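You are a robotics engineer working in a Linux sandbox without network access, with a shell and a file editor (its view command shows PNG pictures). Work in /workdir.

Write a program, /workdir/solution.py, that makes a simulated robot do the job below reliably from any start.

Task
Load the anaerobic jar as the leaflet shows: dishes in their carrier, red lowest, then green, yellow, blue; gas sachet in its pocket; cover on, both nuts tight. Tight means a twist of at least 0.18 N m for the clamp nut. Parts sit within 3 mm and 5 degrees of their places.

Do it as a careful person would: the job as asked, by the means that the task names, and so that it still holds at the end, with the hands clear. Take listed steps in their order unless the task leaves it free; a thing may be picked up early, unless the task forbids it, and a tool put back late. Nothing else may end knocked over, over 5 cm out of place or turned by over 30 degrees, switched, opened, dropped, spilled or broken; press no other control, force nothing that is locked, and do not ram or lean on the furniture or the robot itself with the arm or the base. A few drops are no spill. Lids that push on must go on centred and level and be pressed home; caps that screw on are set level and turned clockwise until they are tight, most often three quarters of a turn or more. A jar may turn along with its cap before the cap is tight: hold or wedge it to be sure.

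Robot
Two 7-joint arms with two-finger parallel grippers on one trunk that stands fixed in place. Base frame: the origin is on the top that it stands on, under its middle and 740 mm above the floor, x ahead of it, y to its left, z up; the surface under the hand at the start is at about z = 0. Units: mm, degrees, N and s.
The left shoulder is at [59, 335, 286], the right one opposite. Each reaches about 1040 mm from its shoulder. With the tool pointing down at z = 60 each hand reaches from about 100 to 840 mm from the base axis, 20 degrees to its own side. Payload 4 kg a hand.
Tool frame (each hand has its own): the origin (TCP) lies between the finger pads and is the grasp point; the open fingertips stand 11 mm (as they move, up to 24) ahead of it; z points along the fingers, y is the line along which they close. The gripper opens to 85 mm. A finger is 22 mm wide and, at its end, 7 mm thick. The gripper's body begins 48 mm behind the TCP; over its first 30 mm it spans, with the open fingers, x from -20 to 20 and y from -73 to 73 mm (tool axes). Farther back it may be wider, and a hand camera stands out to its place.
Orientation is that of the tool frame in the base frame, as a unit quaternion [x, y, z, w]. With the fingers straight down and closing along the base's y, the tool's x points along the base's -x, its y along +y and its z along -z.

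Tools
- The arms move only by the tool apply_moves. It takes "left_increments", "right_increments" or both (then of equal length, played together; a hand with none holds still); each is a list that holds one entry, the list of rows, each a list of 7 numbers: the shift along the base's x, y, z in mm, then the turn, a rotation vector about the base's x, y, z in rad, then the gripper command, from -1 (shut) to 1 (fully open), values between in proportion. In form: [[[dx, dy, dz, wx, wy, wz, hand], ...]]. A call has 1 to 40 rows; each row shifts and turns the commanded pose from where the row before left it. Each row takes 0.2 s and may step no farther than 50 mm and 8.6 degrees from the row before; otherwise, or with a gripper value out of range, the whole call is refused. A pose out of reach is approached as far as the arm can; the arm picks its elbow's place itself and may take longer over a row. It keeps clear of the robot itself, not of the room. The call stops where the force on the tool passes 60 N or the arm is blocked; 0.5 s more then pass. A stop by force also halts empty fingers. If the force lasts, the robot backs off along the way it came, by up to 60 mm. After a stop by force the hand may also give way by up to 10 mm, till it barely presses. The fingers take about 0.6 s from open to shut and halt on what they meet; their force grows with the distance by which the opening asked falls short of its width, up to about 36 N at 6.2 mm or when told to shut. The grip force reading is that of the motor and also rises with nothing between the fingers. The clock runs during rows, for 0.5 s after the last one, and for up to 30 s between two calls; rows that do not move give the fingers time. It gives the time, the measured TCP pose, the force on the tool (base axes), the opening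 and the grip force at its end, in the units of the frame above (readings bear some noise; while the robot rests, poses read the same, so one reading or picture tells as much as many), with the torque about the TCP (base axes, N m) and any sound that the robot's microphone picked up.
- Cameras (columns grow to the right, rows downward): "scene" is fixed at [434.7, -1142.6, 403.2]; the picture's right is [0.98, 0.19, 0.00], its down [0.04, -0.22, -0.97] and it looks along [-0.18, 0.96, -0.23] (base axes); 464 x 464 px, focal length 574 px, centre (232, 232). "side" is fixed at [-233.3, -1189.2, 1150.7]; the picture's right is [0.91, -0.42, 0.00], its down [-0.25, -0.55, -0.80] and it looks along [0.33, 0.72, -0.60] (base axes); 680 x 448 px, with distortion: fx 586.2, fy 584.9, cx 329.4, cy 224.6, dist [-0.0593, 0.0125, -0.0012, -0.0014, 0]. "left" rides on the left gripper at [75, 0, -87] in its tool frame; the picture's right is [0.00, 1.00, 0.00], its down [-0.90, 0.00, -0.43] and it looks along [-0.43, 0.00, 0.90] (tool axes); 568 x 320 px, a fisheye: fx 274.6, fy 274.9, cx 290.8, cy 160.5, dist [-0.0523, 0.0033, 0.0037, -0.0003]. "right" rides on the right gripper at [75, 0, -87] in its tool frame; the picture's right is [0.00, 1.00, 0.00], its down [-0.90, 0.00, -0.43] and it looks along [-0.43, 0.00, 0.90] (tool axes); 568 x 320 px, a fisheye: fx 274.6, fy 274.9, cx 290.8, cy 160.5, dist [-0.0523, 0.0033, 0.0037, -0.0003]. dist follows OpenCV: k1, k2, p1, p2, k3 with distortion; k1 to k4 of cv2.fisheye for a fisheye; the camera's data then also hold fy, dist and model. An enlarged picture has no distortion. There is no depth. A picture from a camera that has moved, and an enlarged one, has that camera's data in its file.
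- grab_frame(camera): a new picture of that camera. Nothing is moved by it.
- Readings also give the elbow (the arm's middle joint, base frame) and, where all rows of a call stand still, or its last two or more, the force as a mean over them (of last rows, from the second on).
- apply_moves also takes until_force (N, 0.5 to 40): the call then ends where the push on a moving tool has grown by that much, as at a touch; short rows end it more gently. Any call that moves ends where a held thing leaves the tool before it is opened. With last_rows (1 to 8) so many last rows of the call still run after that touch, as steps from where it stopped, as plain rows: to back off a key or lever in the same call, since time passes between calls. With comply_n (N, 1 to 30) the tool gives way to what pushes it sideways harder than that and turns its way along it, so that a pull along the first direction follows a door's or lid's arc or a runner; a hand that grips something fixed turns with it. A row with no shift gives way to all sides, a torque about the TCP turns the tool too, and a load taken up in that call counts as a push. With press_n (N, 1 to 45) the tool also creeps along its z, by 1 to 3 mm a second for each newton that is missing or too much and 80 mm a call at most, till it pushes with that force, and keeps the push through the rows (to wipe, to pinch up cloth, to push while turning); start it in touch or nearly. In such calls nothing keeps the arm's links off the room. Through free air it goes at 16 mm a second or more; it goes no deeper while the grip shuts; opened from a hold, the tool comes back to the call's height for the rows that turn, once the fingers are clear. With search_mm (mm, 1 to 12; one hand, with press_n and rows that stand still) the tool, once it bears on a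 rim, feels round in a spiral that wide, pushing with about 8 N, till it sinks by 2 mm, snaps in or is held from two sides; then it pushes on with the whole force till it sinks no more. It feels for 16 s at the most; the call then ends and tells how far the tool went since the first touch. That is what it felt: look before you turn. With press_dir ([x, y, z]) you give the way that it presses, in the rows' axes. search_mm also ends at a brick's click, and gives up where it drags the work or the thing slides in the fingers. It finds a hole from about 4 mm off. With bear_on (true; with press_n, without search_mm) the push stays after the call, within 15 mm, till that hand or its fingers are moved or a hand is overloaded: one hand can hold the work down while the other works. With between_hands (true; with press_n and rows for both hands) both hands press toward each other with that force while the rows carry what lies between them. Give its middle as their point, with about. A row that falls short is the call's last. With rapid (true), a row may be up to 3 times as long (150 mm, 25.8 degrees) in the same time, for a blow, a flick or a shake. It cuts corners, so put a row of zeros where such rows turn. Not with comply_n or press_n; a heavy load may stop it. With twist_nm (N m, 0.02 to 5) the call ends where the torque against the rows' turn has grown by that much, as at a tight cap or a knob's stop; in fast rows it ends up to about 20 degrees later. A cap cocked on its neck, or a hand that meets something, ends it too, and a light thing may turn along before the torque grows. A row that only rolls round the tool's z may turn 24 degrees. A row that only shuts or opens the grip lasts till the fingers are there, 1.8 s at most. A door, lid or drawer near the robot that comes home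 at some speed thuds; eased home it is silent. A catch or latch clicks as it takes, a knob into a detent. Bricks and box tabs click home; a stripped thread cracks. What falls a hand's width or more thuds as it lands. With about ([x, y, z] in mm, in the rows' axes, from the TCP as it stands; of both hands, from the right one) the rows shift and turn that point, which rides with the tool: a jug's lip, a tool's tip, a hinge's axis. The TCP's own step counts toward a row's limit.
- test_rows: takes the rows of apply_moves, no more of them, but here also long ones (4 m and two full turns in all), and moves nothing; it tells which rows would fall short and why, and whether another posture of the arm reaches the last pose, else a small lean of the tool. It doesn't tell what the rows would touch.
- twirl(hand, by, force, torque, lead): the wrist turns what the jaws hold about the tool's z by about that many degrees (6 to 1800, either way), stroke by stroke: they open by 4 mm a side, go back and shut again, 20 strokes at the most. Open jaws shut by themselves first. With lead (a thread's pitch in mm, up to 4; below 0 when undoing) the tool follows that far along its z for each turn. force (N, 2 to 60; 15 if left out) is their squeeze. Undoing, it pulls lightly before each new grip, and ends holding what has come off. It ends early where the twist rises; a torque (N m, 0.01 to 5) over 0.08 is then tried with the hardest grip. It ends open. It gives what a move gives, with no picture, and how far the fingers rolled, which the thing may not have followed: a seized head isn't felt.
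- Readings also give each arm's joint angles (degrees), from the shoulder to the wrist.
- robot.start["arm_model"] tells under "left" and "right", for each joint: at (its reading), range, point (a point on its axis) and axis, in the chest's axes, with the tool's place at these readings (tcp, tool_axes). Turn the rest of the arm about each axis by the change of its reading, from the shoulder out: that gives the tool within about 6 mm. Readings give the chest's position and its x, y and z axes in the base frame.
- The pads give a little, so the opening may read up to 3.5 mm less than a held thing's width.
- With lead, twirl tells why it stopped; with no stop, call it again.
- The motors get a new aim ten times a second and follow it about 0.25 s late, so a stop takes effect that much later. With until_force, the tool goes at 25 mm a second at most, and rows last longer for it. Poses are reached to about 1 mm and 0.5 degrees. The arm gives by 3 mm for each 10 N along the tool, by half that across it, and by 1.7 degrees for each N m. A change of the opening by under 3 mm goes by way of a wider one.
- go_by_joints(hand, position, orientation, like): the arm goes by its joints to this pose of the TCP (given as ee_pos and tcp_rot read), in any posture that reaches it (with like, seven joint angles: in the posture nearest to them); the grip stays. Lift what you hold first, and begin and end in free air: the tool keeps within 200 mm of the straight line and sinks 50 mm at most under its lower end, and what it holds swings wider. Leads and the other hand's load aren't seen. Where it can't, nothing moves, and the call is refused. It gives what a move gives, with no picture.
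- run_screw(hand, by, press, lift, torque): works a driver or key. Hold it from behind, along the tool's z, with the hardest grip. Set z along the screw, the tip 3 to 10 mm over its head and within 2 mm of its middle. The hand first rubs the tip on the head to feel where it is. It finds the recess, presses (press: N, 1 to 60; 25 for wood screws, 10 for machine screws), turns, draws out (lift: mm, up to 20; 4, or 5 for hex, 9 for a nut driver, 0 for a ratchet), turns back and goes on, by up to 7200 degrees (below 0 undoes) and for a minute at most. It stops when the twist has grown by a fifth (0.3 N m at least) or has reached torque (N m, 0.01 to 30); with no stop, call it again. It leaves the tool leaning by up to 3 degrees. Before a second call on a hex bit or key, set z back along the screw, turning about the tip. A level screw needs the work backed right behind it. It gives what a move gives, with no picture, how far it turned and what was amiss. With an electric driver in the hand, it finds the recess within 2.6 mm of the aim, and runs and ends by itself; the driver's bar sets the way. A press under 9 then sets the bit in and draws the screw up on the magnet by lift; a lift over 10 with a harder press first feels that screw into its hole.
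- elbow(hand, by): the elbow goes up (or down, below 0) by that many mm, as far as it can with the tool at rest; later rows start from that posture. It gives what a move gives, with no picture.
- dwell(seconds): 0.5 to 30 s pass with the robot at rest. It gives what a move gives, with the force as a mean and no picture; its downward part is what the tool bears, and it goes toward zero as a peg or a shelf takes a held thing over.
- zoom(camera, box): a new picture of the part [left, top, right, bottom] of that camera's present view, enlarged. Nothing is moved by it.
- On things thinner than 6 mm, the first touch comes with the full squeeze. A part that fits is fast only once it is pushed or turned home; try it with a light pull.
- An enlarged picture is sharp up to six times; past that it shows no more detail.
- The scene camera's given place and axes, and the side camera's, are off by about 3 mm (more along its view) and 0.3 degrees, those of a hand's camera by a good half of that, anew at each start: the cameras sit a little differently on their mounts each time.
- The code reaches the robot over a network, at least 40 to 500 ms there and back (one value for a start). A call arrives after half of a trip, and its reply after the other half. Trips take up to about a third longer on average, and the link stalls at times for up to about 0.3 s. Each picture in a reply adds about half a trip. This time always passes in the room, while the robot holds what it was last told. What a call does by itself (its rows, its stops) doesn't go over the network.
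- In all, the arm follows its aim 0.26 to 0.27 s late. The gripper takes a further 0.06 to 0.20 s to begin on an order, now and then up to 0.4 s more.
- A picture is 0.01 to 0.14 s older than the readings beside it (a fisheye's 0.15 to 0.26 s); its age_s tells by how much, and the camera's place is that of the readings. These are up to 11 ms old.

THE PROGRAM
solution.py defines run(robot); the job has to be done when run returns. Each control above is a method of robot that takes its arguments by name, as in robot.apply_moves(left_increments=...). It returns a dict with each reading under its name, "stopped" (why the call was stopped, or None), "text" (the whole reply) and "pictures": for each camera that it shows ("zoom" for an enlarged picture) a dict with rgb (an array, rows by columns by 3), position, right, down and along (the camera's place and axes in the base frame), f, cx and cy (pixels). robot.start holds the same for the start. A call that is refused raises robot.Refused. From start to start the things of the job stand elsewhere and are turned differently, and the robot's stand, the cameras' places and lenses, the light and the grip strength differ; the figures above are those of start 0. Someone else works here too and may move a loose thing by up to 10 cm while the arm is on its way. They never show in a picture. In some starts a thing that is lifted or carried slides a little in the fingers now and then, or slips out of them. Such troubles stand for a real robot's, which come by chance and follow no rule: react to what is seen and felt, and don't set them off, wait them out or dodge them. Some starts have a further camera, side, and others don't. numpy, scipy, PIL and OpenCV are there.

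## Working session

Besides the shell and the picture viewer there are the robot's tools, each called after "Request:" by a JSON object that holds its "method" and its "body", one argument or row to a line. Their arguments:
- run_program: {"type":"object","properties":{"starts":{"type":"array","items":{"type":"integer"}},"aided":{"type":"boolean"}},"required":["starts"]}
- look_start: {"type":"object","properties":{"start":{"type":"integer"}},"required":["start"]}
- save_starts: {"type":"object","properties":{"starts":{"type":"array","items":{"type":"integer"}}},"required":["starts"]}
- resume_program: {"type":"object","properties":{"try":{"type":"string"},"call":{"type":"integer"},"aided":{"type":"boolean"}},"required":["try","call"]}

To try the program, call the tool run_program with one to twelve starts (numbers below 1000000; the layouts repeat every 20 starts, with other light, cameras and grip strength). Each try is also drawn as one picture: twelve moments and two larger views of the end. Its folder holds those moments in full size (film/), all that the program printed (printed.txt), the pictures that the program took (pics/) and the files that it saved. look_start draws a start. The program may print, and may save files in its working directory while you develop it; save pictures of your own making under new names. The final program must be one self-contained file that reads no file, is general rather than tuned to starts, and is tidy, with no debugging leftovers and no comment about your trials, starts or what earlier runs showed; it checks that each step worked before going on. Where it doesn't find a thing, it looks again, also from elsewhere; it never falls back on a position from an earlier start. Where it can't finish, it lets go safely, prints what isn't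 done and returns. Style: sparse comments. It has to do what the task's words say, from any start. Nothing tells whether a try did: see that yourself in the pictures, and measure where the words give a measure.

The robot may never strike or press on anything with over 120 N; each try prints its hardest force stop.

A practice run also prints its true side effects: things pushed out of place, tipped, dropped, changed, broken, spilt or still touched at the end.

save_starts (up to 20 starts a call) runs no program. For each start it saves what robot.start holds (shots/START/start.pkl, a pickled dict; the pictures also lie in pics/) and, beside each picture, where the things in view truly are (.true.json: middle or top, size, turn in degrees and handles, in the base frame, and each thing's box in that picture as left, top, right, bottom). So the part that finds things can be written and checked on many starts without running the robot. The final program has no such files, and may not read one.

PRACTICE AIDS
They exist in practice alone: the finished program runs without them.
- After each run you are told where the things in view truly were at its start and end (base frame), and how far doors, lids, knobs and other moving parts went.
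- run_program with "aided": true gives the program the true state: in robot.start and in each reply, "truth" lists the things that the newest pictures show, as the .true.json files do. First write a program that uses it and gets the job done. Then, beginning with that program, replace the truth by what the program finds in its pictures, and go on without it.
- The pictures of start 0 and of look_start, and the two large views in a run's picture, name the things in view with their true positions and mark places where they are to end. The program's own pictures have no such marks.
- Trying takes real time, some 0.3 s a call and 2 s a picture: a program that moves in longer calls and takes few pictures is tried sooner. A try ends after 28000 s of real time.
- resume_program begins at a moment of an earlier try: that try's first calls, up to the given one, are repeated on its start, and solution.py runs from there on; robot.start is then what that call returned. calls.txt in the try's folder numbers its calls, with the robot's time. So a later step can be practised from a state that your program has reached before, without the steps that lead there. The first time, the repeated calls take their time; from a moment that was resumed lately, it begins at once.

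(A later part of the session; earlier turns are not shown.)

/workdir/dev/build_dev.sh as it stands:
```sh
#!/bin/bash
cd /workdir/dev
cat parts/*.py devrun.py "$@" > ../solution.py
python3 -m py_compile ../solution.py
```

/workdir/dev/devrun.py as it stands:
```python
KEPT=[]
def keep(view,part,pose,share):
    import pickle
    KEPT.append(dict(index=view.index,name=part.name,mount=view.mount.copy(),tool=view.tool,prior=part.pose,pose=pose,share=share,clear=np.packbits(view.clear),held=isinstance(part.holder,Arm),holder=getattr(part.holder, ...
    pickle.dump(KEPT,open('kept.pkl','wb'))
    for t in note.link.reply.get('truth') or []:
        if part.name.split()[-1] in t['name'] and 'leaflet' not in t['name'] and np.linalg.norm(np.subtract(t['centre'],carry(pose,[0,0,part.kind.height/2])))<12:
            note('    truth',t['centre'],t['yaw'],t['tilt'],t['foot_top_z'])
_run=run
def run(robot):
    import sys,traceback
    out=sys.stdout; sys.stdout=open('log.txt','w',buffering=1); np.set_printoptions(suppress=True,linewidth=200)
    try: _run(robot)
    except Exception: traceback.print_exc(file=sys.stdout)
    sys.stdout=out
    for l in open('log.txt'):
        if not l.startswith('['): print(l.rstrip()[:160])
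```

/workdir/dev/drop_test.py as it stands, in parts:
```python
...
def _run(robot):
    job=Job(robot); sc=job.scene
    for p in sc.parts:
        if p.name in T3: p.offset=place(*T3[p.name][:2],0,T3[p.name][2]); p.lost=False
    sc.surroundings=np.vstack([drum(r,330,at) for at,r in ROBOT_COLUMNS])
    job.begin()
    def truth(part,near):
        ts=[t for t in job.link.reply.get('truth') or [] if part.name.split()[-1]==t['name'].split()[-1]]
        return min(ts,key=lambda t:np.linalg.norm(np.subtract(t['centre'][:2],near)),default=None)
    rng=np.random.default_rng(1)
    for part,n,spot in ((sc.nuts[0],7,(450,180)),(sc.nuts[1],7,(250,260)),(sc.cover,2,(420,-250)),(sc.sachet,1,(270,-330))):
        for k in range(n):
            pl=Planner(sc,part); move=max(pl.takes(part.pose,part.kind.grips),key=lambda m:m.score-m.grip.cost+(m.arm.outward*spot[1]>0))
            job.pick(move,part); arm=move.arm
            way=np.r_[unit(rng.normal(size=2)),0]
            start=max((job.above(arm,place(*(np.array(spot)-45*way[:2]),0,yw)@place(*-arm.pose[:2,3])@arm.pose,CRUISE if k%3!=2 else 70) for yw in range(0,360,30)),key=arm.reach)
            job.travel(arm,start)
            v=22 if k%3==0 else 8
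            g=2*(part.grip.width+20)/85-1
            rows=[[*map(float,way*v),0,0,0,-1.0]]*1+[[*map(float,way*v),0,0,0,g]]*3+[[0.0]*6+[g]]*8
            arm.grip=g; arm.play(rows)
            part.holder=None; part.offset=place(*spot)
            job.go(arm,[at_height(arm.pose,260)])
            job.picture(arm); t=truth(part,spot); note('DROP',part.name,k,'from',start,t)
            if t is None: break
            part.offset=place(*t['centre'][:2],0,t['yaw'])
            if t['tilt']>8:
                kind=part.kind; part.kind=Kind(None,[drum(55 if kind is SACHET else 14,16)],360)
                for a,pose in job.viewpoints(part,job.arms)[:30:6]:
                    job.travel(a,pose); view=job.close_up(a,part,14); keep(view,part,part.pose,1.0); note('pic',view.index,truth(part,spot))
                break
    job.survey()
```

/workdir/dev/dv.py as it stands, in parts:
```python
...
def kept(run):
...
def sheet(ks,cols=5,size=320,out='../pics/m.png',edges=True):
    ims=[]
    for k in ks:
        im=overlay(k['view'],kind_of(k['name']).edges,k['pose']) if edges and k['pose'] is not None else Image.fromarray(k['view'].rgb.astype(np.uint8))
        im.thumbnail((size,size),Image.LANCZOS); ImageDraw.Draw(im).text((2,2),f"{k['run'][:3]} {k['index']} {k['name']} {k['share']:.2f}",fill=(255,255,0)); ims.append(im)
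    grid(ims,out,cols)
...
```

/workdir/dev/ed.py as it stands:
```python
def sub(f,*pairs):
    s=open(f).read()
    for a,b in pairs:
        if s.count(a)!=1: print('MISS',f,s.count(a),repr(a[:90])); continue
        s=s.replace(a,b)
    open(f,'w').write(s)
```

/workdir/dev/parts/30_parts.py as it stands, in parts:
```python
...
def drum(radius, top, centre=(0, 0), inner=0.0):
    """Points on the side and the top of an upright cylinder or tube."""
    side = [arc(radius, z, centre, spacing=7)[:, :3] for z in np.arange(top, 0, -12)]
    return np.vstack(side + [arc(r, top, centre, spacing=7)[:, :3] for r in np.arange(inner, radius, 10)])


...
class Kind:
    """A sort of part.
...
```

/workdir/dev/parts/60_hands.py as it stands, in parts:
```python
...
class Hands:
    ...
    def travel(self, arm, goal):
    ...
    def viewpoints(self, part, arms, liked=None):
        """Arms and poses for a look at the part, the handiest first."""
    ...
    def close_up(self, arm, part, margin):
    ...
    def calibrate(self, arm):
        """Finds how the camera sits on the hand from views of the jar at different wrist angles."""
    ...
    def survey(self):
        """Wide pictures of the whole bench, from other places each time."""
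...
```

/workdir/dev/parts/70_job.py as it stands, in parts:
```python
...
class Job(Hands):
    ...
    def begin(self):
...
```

```bash
cd /workdir; grep -E "DROP|pic [0-9]+ \{|^\S+ \S+ pic" runs/024_start3/log.txt | cut -c1-300; grep -vE " at \[|lower|guesses|elbow" runs/024_start3/log.txt | cut -c1-230 | tail -24
```

```text
[18 36s] DROP first nut 0 from [432.55, 138.52, 176.94, -85.64, 13.99] {'name': 'clamp nut', 'centre': [156.0, 90.0, 15.0], 'size': [26.0, 26.0, 17.0], 'yaw': 4.0, 'tilt': 131, 'foot_top_z': [-4.0, 33.0]}
[21 41s] pic 3 {'name': 'clamp nut', 'centre': [156.0, 90.0, 15.0], 'size': [26.0, 26.0, 17.0], 'yaw': 4.0, 'tilt': 131, 'foot_top_z': [-4.0, 33.0]}
[24 44s] pic 4 {'name': 'clamp nut', 'centre': [156.0, 90.0, 15.0], 'size': [26.0, 26.0, 17.0], 'yaw': 4.0, 'tilt': 131, 'foot_top_z': [-4.0, 33.0]}
[27 48s] pic 5 {'name': 'clamp nut', 'centre': [156.0, 90.0, 15.0], 'size': [26.0, 26.0, 17.0], 'yaw': 4.0, 'tilt': 131, 'foot_top_z': [-4.0, 33.0]}
[32 57s] pic 6 {'name': 'clamp nut', 'centre': [156.0, 90.0, 15.0], 'size': [26.0, 26.0, 17.0], 'yaw': 4.0, 'tilt': 131, 'foot_top_z': [-4.0, 33.0]}
[38 69s] pic 7 {'name': 'clamp nut', 'centre': [156.0, 90.0, 15.0], 'size': [26.0, 26.0, 17.0], 'yaw': 4.0, 'tilt': 131, 'foot_top_z': [-4.0, 33.0]}
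[57 107s] DROP second nut 0 from [238.94, 303.62, 175.4, -107.73, 0.16] {'name': 'clamp nut', 'centre': [285.0, 212.0, 9.0], 'size': [26.0, 26.0, 17.0], 'yaw': -56.0, 'tilt': 0, 'foot_top_z': [0.0, 17.0]}
[71 131s] DROP second nut 1 from [209.64, 240.1, 176.9, 106.77, 14.0] {'name': 'clamp nut', 'centre': [225.0, 252.0, 9.0], 'size': [26.0, 26.0, 17.0], 'yaw': 158.0, 'tilt': 0, 'foot_top_z': [0.0, 17.0]}
[84 154s] DROP second nut 2 from [280.54, 226.95, 97.9, 168.06, 28.04] {'name': 'clamp nut', 'centre': [250.0, 244.0, 9.0], 'size': [26.0, 26.0, 17.0], 'yaw': 143.0, 'tilt': 0, 'foot_top_z': [0.0, 17.0]}
[97 175s] DROP second nut 3 from [214.98, 231.74, 176.8, 126.44, 13.82] {'name': 'clamp nut', 'centre': [171.0, 207.0, 9.0], 'size': [26.0, 26.0, 17.0], 'yaw': -129.0, 'tilt': 0, 'foot_top_z': [0.0, 17.0]}
[111 199s] DROP second nut 4 from [247.66, 215.06, 177.34, 93.36, 27.76] {'name': 'clamp nut', 'centre': [249.0, 241.0, 9.0], 'size': [26.0, 26.0, 17.0], 'yaw': -124.0, 'tilt': 0, 'foot_top_z': [0.0, 17.0]}
[124 222s] DROP second nut 5 from [293.94, 269.72, 97.0, 133.84, 14.0] {'name': 'clamp nut', 'centre': [251.0, 245.0, 9.0], 'size': [26.0, 26.0, 17.0], 'yaw': 25.0, 'tilt': 180, 'foot_top_z': [0.0, 17.0]}
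[127 225s] pic 20 {'name': 'clamp nut', 'centre': [251.0, 245.0, 9.0], 'size': [26.0, 26.0, 17.0], 'yaw': 25.0, 'tilt': 180, 'foot_top_z': [0.0, 17.0]}
[130 229s] pic 21 {'name': 'clamp nut', 'centre': [251.0, 245.0, 9.0], 'size': [26.0, 26.0, 17.0], 'yaw': 25.0, 'tilt': 180, 'foot_top_z': [0.0, 17.0]}
[133 233s] pic 22 {'name': 'clamp nut', 'centre': [251.0, 245.0, 9.0], 'size': [26.0, 26.0, 17.0], 'yaw': 25.0, 'tilt': 180, 'foot_top_z': [0.0, 17.0]}
[138 242s] pic 23 {'name': 'clamp nut', 'centre': [251.0, 245.0, 9.0], 'size': [26.0, 26.0, 17.0], 'yaw': 25.0, 'tilt': 180, 'foot_top_z': [0.0, 17.0]}
[141 245s] pic 24 {'name': 'clamp nut', 'centre': [251.0, 245.0, 9.0], 'size': [26.0, 26.0, 17.0], 'yaw': 25.0, 'tilt': 180, 'foot_top_z': [0.0, 17.0]}
[167 290s] DROP cover 0 from [448.22, -285.05, 179.3, -146.54, 0.23] {'name': 'jar cover', 'centre': [425.0, -256.0, 18.0], 'size': [190.0, 144.0, 36.0], 'yaw': -56.0, 'tilt': 0, 'foot_top_z': [0.0, 36.0]}
[165 288s]    SOUND heard thud
[167 290s] DROP cover 0 from [448.22, -285.05, 179.3, -146.54, 0.23] {'name': 'jar cover', 'centre': [425.0, -256.0, 18.0], 'size': [190.0, 144.0, 36.0], 'yaw': -56.0, 'tilt': 0, 'foot_top_z': [0.0, 36.0]}
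[170 294s] match cover pic 30 [425.24, -255.44, 0.0, 123.69, 0.0] share 0.46 [0.46, 0.45, 0.45, 0.34] was [425.0, -256.0, 0.0, 124.0, 0.0]
[170 294s]     truth [425.0, -256.0, 18.0] -56.0 0 [0.0, 36.0]
[173 297s] match cover pic 31 [424.2, -253.27, 0.0, 123.96, 0.0] share 0.5 [0.5, 0.5, 0.5, 0.43] was [425.0, -256.0, 0.0, 124.0, 0.0]
[173 297s]     truth [425.0, -256.0, 18.0] -56.0 0 [0.0, 36.0]
[176 301s] match cover pic 32 [423.49, -256.27, 0.0, 124.55, 0.0] share 0.51 [0.51, 0.5, 0.37, 0.46] was [425.0, -256.0, 0.0, 124.0, 0.0]
[176 301s]     truth [425.0, -256.0, 18.0] -56.0 0 [0.0, 36.0]
Traceback (most recent call last):
  File "solution.py", line 1702, in run
    try: _run(robot)
         ~~~~^^^^^^^
  File "solution.py", line 1721, in _run
    job.pick(move,part); arm=move.arm
    ~~~~~~~~^^^^^^^^^^^
  File "solution.py", line 1289, in pick
    self.close_on(move, part)
    ~~~~~~~~~~~~~^^^^^^^^^^^^
  File "solution.py", line 1265, in close_on
    self.find(part, [arm], spread=25, turned=30, sides=2)
    ~~~~~~~~~^^^^^^^^^^^^^^^^^^^^^^^^^^^^^^^^^^^^^^^^^^^^
  File "solution.py", line 1138, in find
    raise Trouble(f"the {part.name} is not where it was expected")
<run_path>.Trouble: the cover is not where it was expected
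```

```bash
cd /workdir/dev; python3 - <<'E'
from dv import *
K=kept('024_start3')
ks=[k for k in K if k['index'] in (3,4,5,6,7,20,21,22,23,24)]
sheet(ks,5,320,'../pics/m.png',edges=False)
ks=[k for k in K if k['name']=='cover']
print([(k['index'],k['share']) for k in ks])
sheet(ks,4,400,'../pics/m2.png')
E
```

```text
[(25, 0.4451508622554877), (26, 0.5206981257136154), (27, 0.5625395376003356), (28, 0.41305287858055467), (30, 0.46390144317930676), (31, 0.50482528903566), (32, 0.5073370336019665)]
```

View /workdir/pics/m.png

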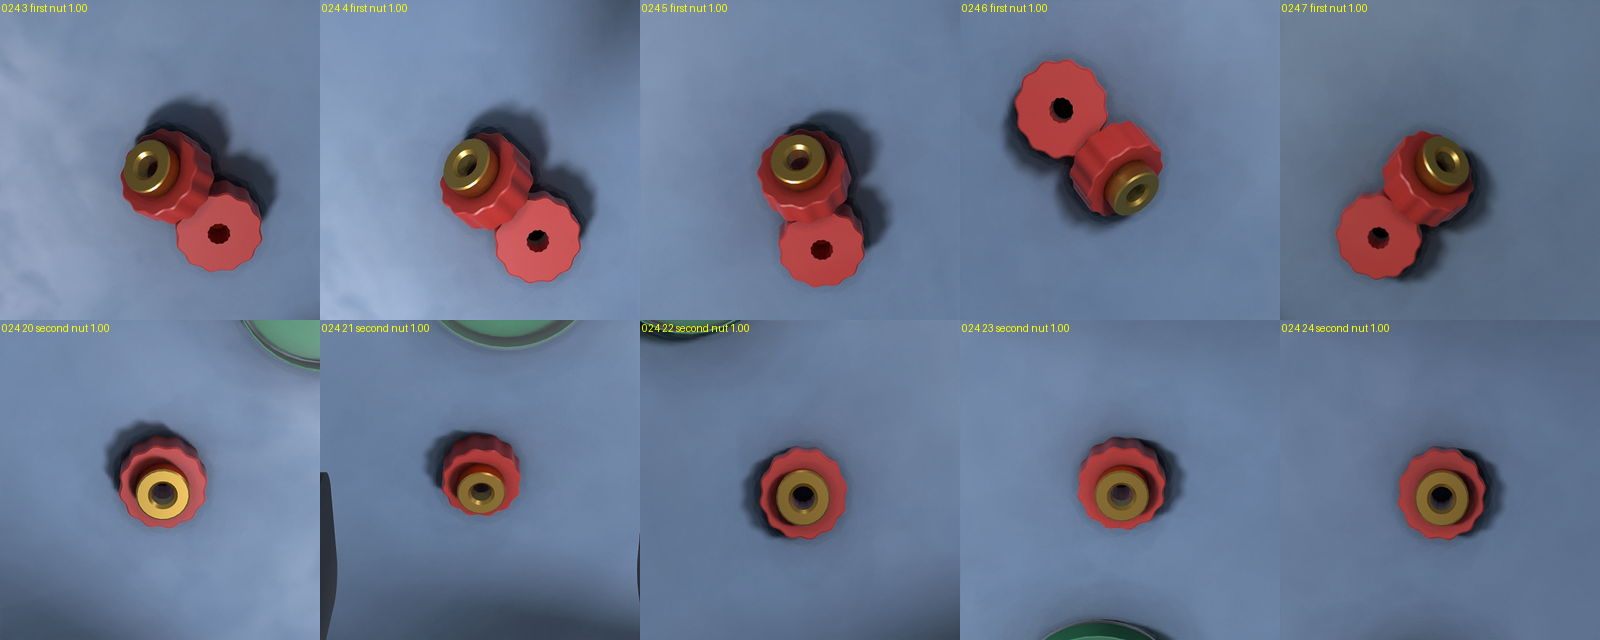

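View /workdir/pics/m2.png

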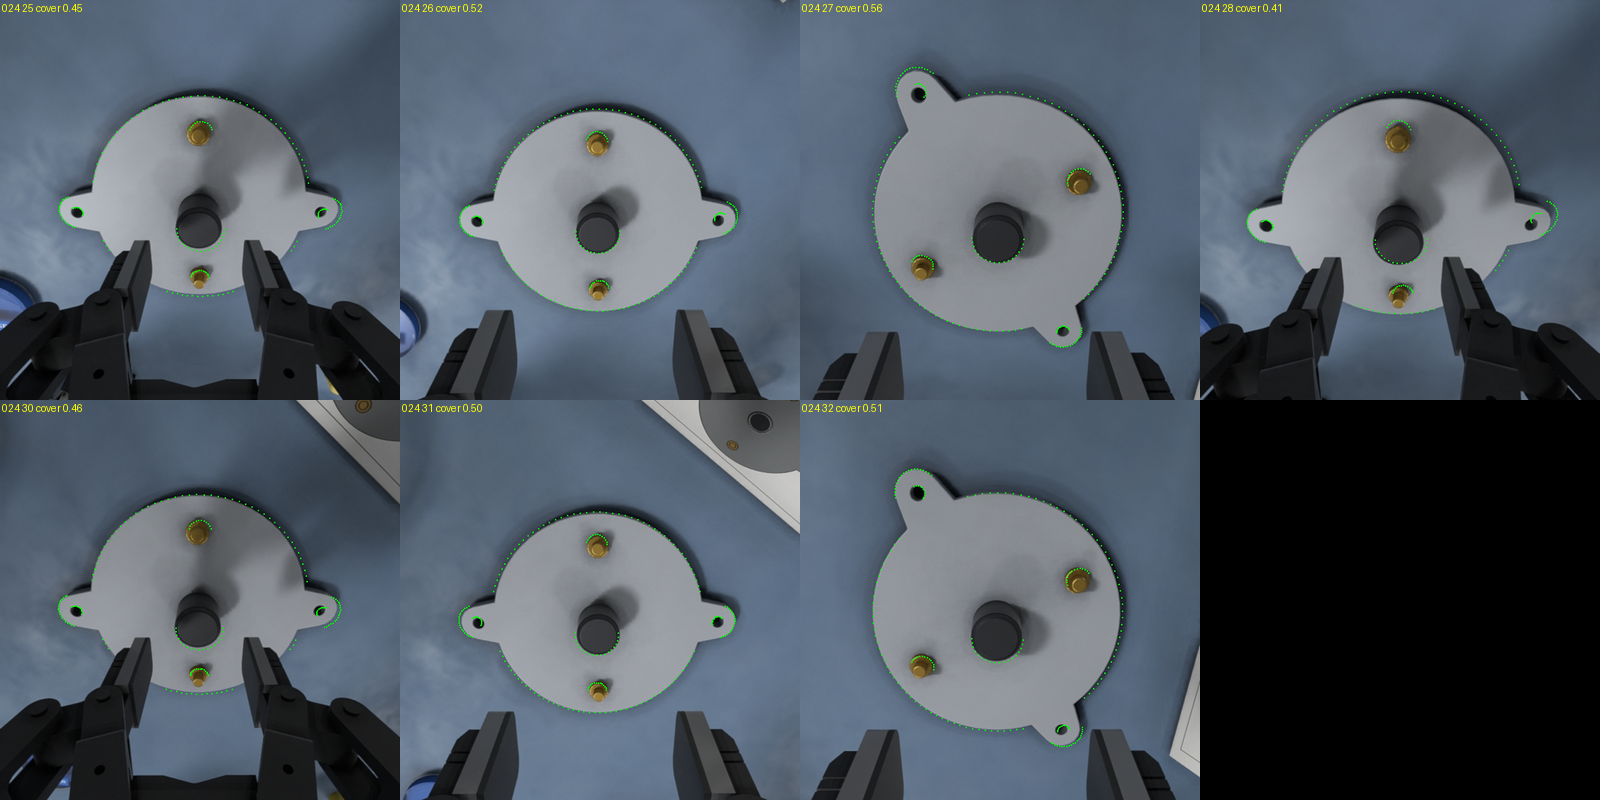

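```bash
cd /workdir/dev; python3 - <<'E'
from ed import sub
sub('drop_test.py',
("    job.begin()\n","    job.begin()\n    for a in job.arms: job.calibrate(a)\n"),
("((sc.nuts[0],7,(450,180)),(sc.nuts[1],7,(250,260)),(sc.cover,2,(420,-250)),(sc.sachet,1,(270,-330)))","((sc.sachet,1,(290,-170)),(sc.nuts[0],6,(450,180)),(sc.nuts[1],6,(250,260)))"),
("rng=np.random.default_rng(1)","rng=np.random.default_rng(5)"),
("v=22 if k%3==0 else 8","v=16 if k%3==1 else 8"),
("    job.survey()\n","    job.survey()\n    sc.stand.kind=Kind(None,[drum(40,30)],360)\n    for a,pose in job.viewpoints(sc.stand,job.arms)[:12:6]:\n        job.travel(a,pose); view=job.close_up(a,sc.stand,8); keep(view,sc.stand,sc.stand.pose,1.0)\n"),
)
E
./build_dev.sh drop_test.py
```

```text
(no output)
```

Request:
{"method": "run_program", "body": {
  "starts": [3],
  "aided": true
}}

```text
start 3: the program ran to its end; ended at 379 s after 217 calls; force stops 0; side effects: none; picture: runs/025_start3/film.png
truly, at the start (base frame, mm): anaerobic jar middle [348.0, -30.0, 69.0], turned -172.0 degrees; dish carrier middle [135.0, -27.0, 50.0], turned 130.0 degrees; culture dish middle [374.0, 326.0, 8.0], turned -109.0 degrees; culture dish middle [264.0, 164.0, 8.0], turned -3.0 degrees; culture dish middle [25.0, 175.0, 8.0], turned 38.0 degrees; culture dish middle [211.0, -234.0, 8.0], turned -66.0 degrees; gas sachet middle [167.0, -338.0, 53.0], turned -95.0 degrees; jar cover middle [378.0, -325.0, 18.0], turned -56.0 degrees; clamp nut middle [307.0, 102.0, 9.0], turned -165.0 degrees; clamp nut middle [154.0, 71.0, 9.0], turned 120.0 degrees; jar leaflet middle [648.0, -134.0, 133.0], turned -91.0 degrees
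truly, at the end (base frame, mm): anaerobic jar middle [348.0, -30.0, 69.0], turned -172.0 degrees; dish carrier middle [135.0, -27.0, 50.0], turned 130.0 degrees; culture dish middle [374.0, 326.0, 8.0], turned -109.0 degrees; culture dish middle [264.0, 164.0, 8.0], turned -3.0 degrees; culture dish middle [25.0, 175.0, 8.0], turned 38.0 degrees; culture dish middle [211.0, -234.0, 8.0], turned -66.0 degrees; gas sachet middle [287.0, -141.0, 48.0], turned -94.0 degrees; jar cover middle [378.0, -325.0, 18.0], turned -56.0 degrees; clamp nut middle [467.0, 151.0, 9.0], turned 137.0 degrees; clamp nut middle [197.0, 189.0, 9.0], turned 175.0 degrees; sachet stand middle [167.0, -338.0, 15.0], turned -95.0 degrees; float bell middle [320.0, -510.0, 18.0], turned -90.0 degrees; silicone bung middle [240.0, -590.0, 16.0], turned -90.0 degrees; fermentation flask middle [290.0, -750.0, 83.0], turned -90.0 degrees
```

```bash
cd /workdir; grep -E "DROP|^\S+ \S+ pic|calibrated" runs/025_start3/log.txt | cut -c1-260; cd dev; python3 - <<'E'
from dv import *
K=kept('025_start3')
print([(k['index'],k['name'],round(k['share'],2)) for k in K])
ks=[k for k in K if k['name'].startswith('sachet')]
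sheet(ks,3,500,'../pics/m.png',edges=False)
E
```

```text
[16 29s] calibrated left [-0.72, -0.28, 2.43, 0.12, -0.01, 0.01] [348.46, -30.66, 0.0, -171.75, 0.0] 0.96
[31 56s] calibrated right [1.45, 2.08, -3.21, 0.18, 0.14, 0.04] [348.61, -30.5, 0.0, -171.65, 0.0] 0.95
[45 81s] DROP sachet 0 from [313.31, -131.51, 253.24, 175.08, 28.15] {'name': 'gas sachet', 'centre': [287.0, -141.0, 48.0], 'size': [40.0, 8.0, 95.0], 'yaw': -94.0, 'tilt': 0, 'foot_top_z': [0.0, 95.0]}
[63 117s] DROP first nut 0 from [472.89, 141.25, 177.2, -90.16, 13.97] {'name': 'clamp nut', 'centre': [304.0, 82.0, 9.0], 'size': [26.0, 26.0, 17.0], 'yaw': -134.0, 'tilt': 0, 'foot_top_z': [0.0, 17.0]}
[76 140s] DROP first nut 1 from [405.21, 175.67, 176.7, -88.84, 14.05] {'name': 'clamp nut', 'centre': [435.0, 172.0, 9.0], 'size': [26.0, 26.0, 17.0], 'yaw': -133.0, 'tilt': 0, 'foot_top_z': [0.0, 17.0]}
[89 162s] DROP first nut 2 from [475.91, 216.79, 95.4, -117.9, 0.11] {'name': 'clamp nut', 'centre': [470.0, 207.0, 9.0], 'size': [26.0, 26.0, 17.0], 'yaw': -156.0, 'tilt': 0, 'foot_top_z': [0.0, 17.0]}
[102 184s] DROP first nut 3 from [431.26, 139.09, 174.9, -141.36, 0.0] {'name': 'clamp nut', 'centre': [410.0, 222.0, 9.0], 'size': [26.0, 26.0, 17.0], 'yaw': -178.0, 'tilt': 0, 'foot_top_z': [0.0, 17.0]}
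[115 204s] DROP first nut 4 from [440.28, 223.94, 175.9, -163.2, 0.11] {'name': 'clamp nut', 'centre': [448.0, 193.0, 9.0], 'size': [26.0, 26.0, 17.0], 'yaw': 155.0, 'tilt': 0, 'foot_top_z': [0.0, 17.0]}
[128 227s] DROP first nut 5 from [473.12, 141.39, 94.8, 169.44, 0.26] {'name': 'clamp nut', 'centre': [467.0, 151.0, 9.0], 'size': [26.0, 26.0, 17.0], 'yaw': 137.0, 'tilt': 0, 'foot_top_z': [0.0, 17.0]}
[141 251s] DROP second nut 0 from [244.77, 304.69, 176.6, -164.75, 13.76] {'name': 'clamp nut', 'centre': [239.0, 289.0, 9.0], 'size': [26.0, 26.0, 17.0], 'yaw': 160.0, 'tilt': 0, 'foot_top_z': [0.0, 17.0]}
[154 272s] DROP second nut 1 from [253.23, 304.88, 177.4, 174.35, 27.95] {'name': 'clamp nut', 'centre': [197.0, 189.0, 9.0], 'size': [26.0, 26.0, 17.0], 'yaw': 175.0, 'tilt': 180, 'foot_top_z': [0.0, 17.0]}
[157 275s] pic 25 {'name': 'clamp nut', 'centre': [197.0, 189.0, 9.0], 'size': [26.0, 26.0, 17.0], 'yaw': 175.0, 'tilt': 180, 'foot_top_z': [0.0, 17.0]}
[160 279s] pic 26 {'name': 'clamp nut', 'centre': [197.0, 189.0, 9.0], 'size': [26.0, 26.0, 17.0], 'yaw': 175.0, 'tilt': 180, 'foot_top_z': [0.0, 17.0]}
[164 285s] pic 27 {'name': 'clamp nut', 'centre': [197.0, 189.0, 9.0], 'size': [26.0, 26.0, 17.0], 'yaw': 175.0, 'tilt': 180, 'foot_top_z': [0.0, 17.0]}
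[172 302s] pic 28 {'name': 'clamp nut', 'centre': [197.0, 189.0, 9.0], 'size': [26.0, 26.0, 17.0], 'yaw': 175.0, 'tilt': 180, 'foot_top_z': [0.0, 17.0]}
[180 321s] pic 29 {'name': 'clamp nut', 'centre': [197.0, 189.0, 9.0], 'size': [26.0, 26.0, 17.0], 'yaw': 175.0, 'tilt': 180, 'foot_top_z': [0.0, 17.0]}
[(1, 'jar', 0.96), (2, 'jar', 0.97), (3, 'jar', 0.9), (4, 'jar', 0.86), (5, 'jar', 0.88), (6, 'jar', 0.94), (7, 'sachet', 0.98), (9, 'first nut', 0.97), (11, 'first nut', 0.97), (13, 'first nut', 0.97), (15, 'first nut', 0.97), (17, 'first nut', 0.97), (19, 'first nut', 0.97), (21, 'second nut', 0.97), (23, 'second nut', 0.95), (25, 'second nut', 1.0), (26, 'second nut', 1.0), (27, 'second nut', 1.0), (28, 'second nut', 1.0), (29, 'second nut', 1.0), (38, 'sachet stand', 1.0)]
```

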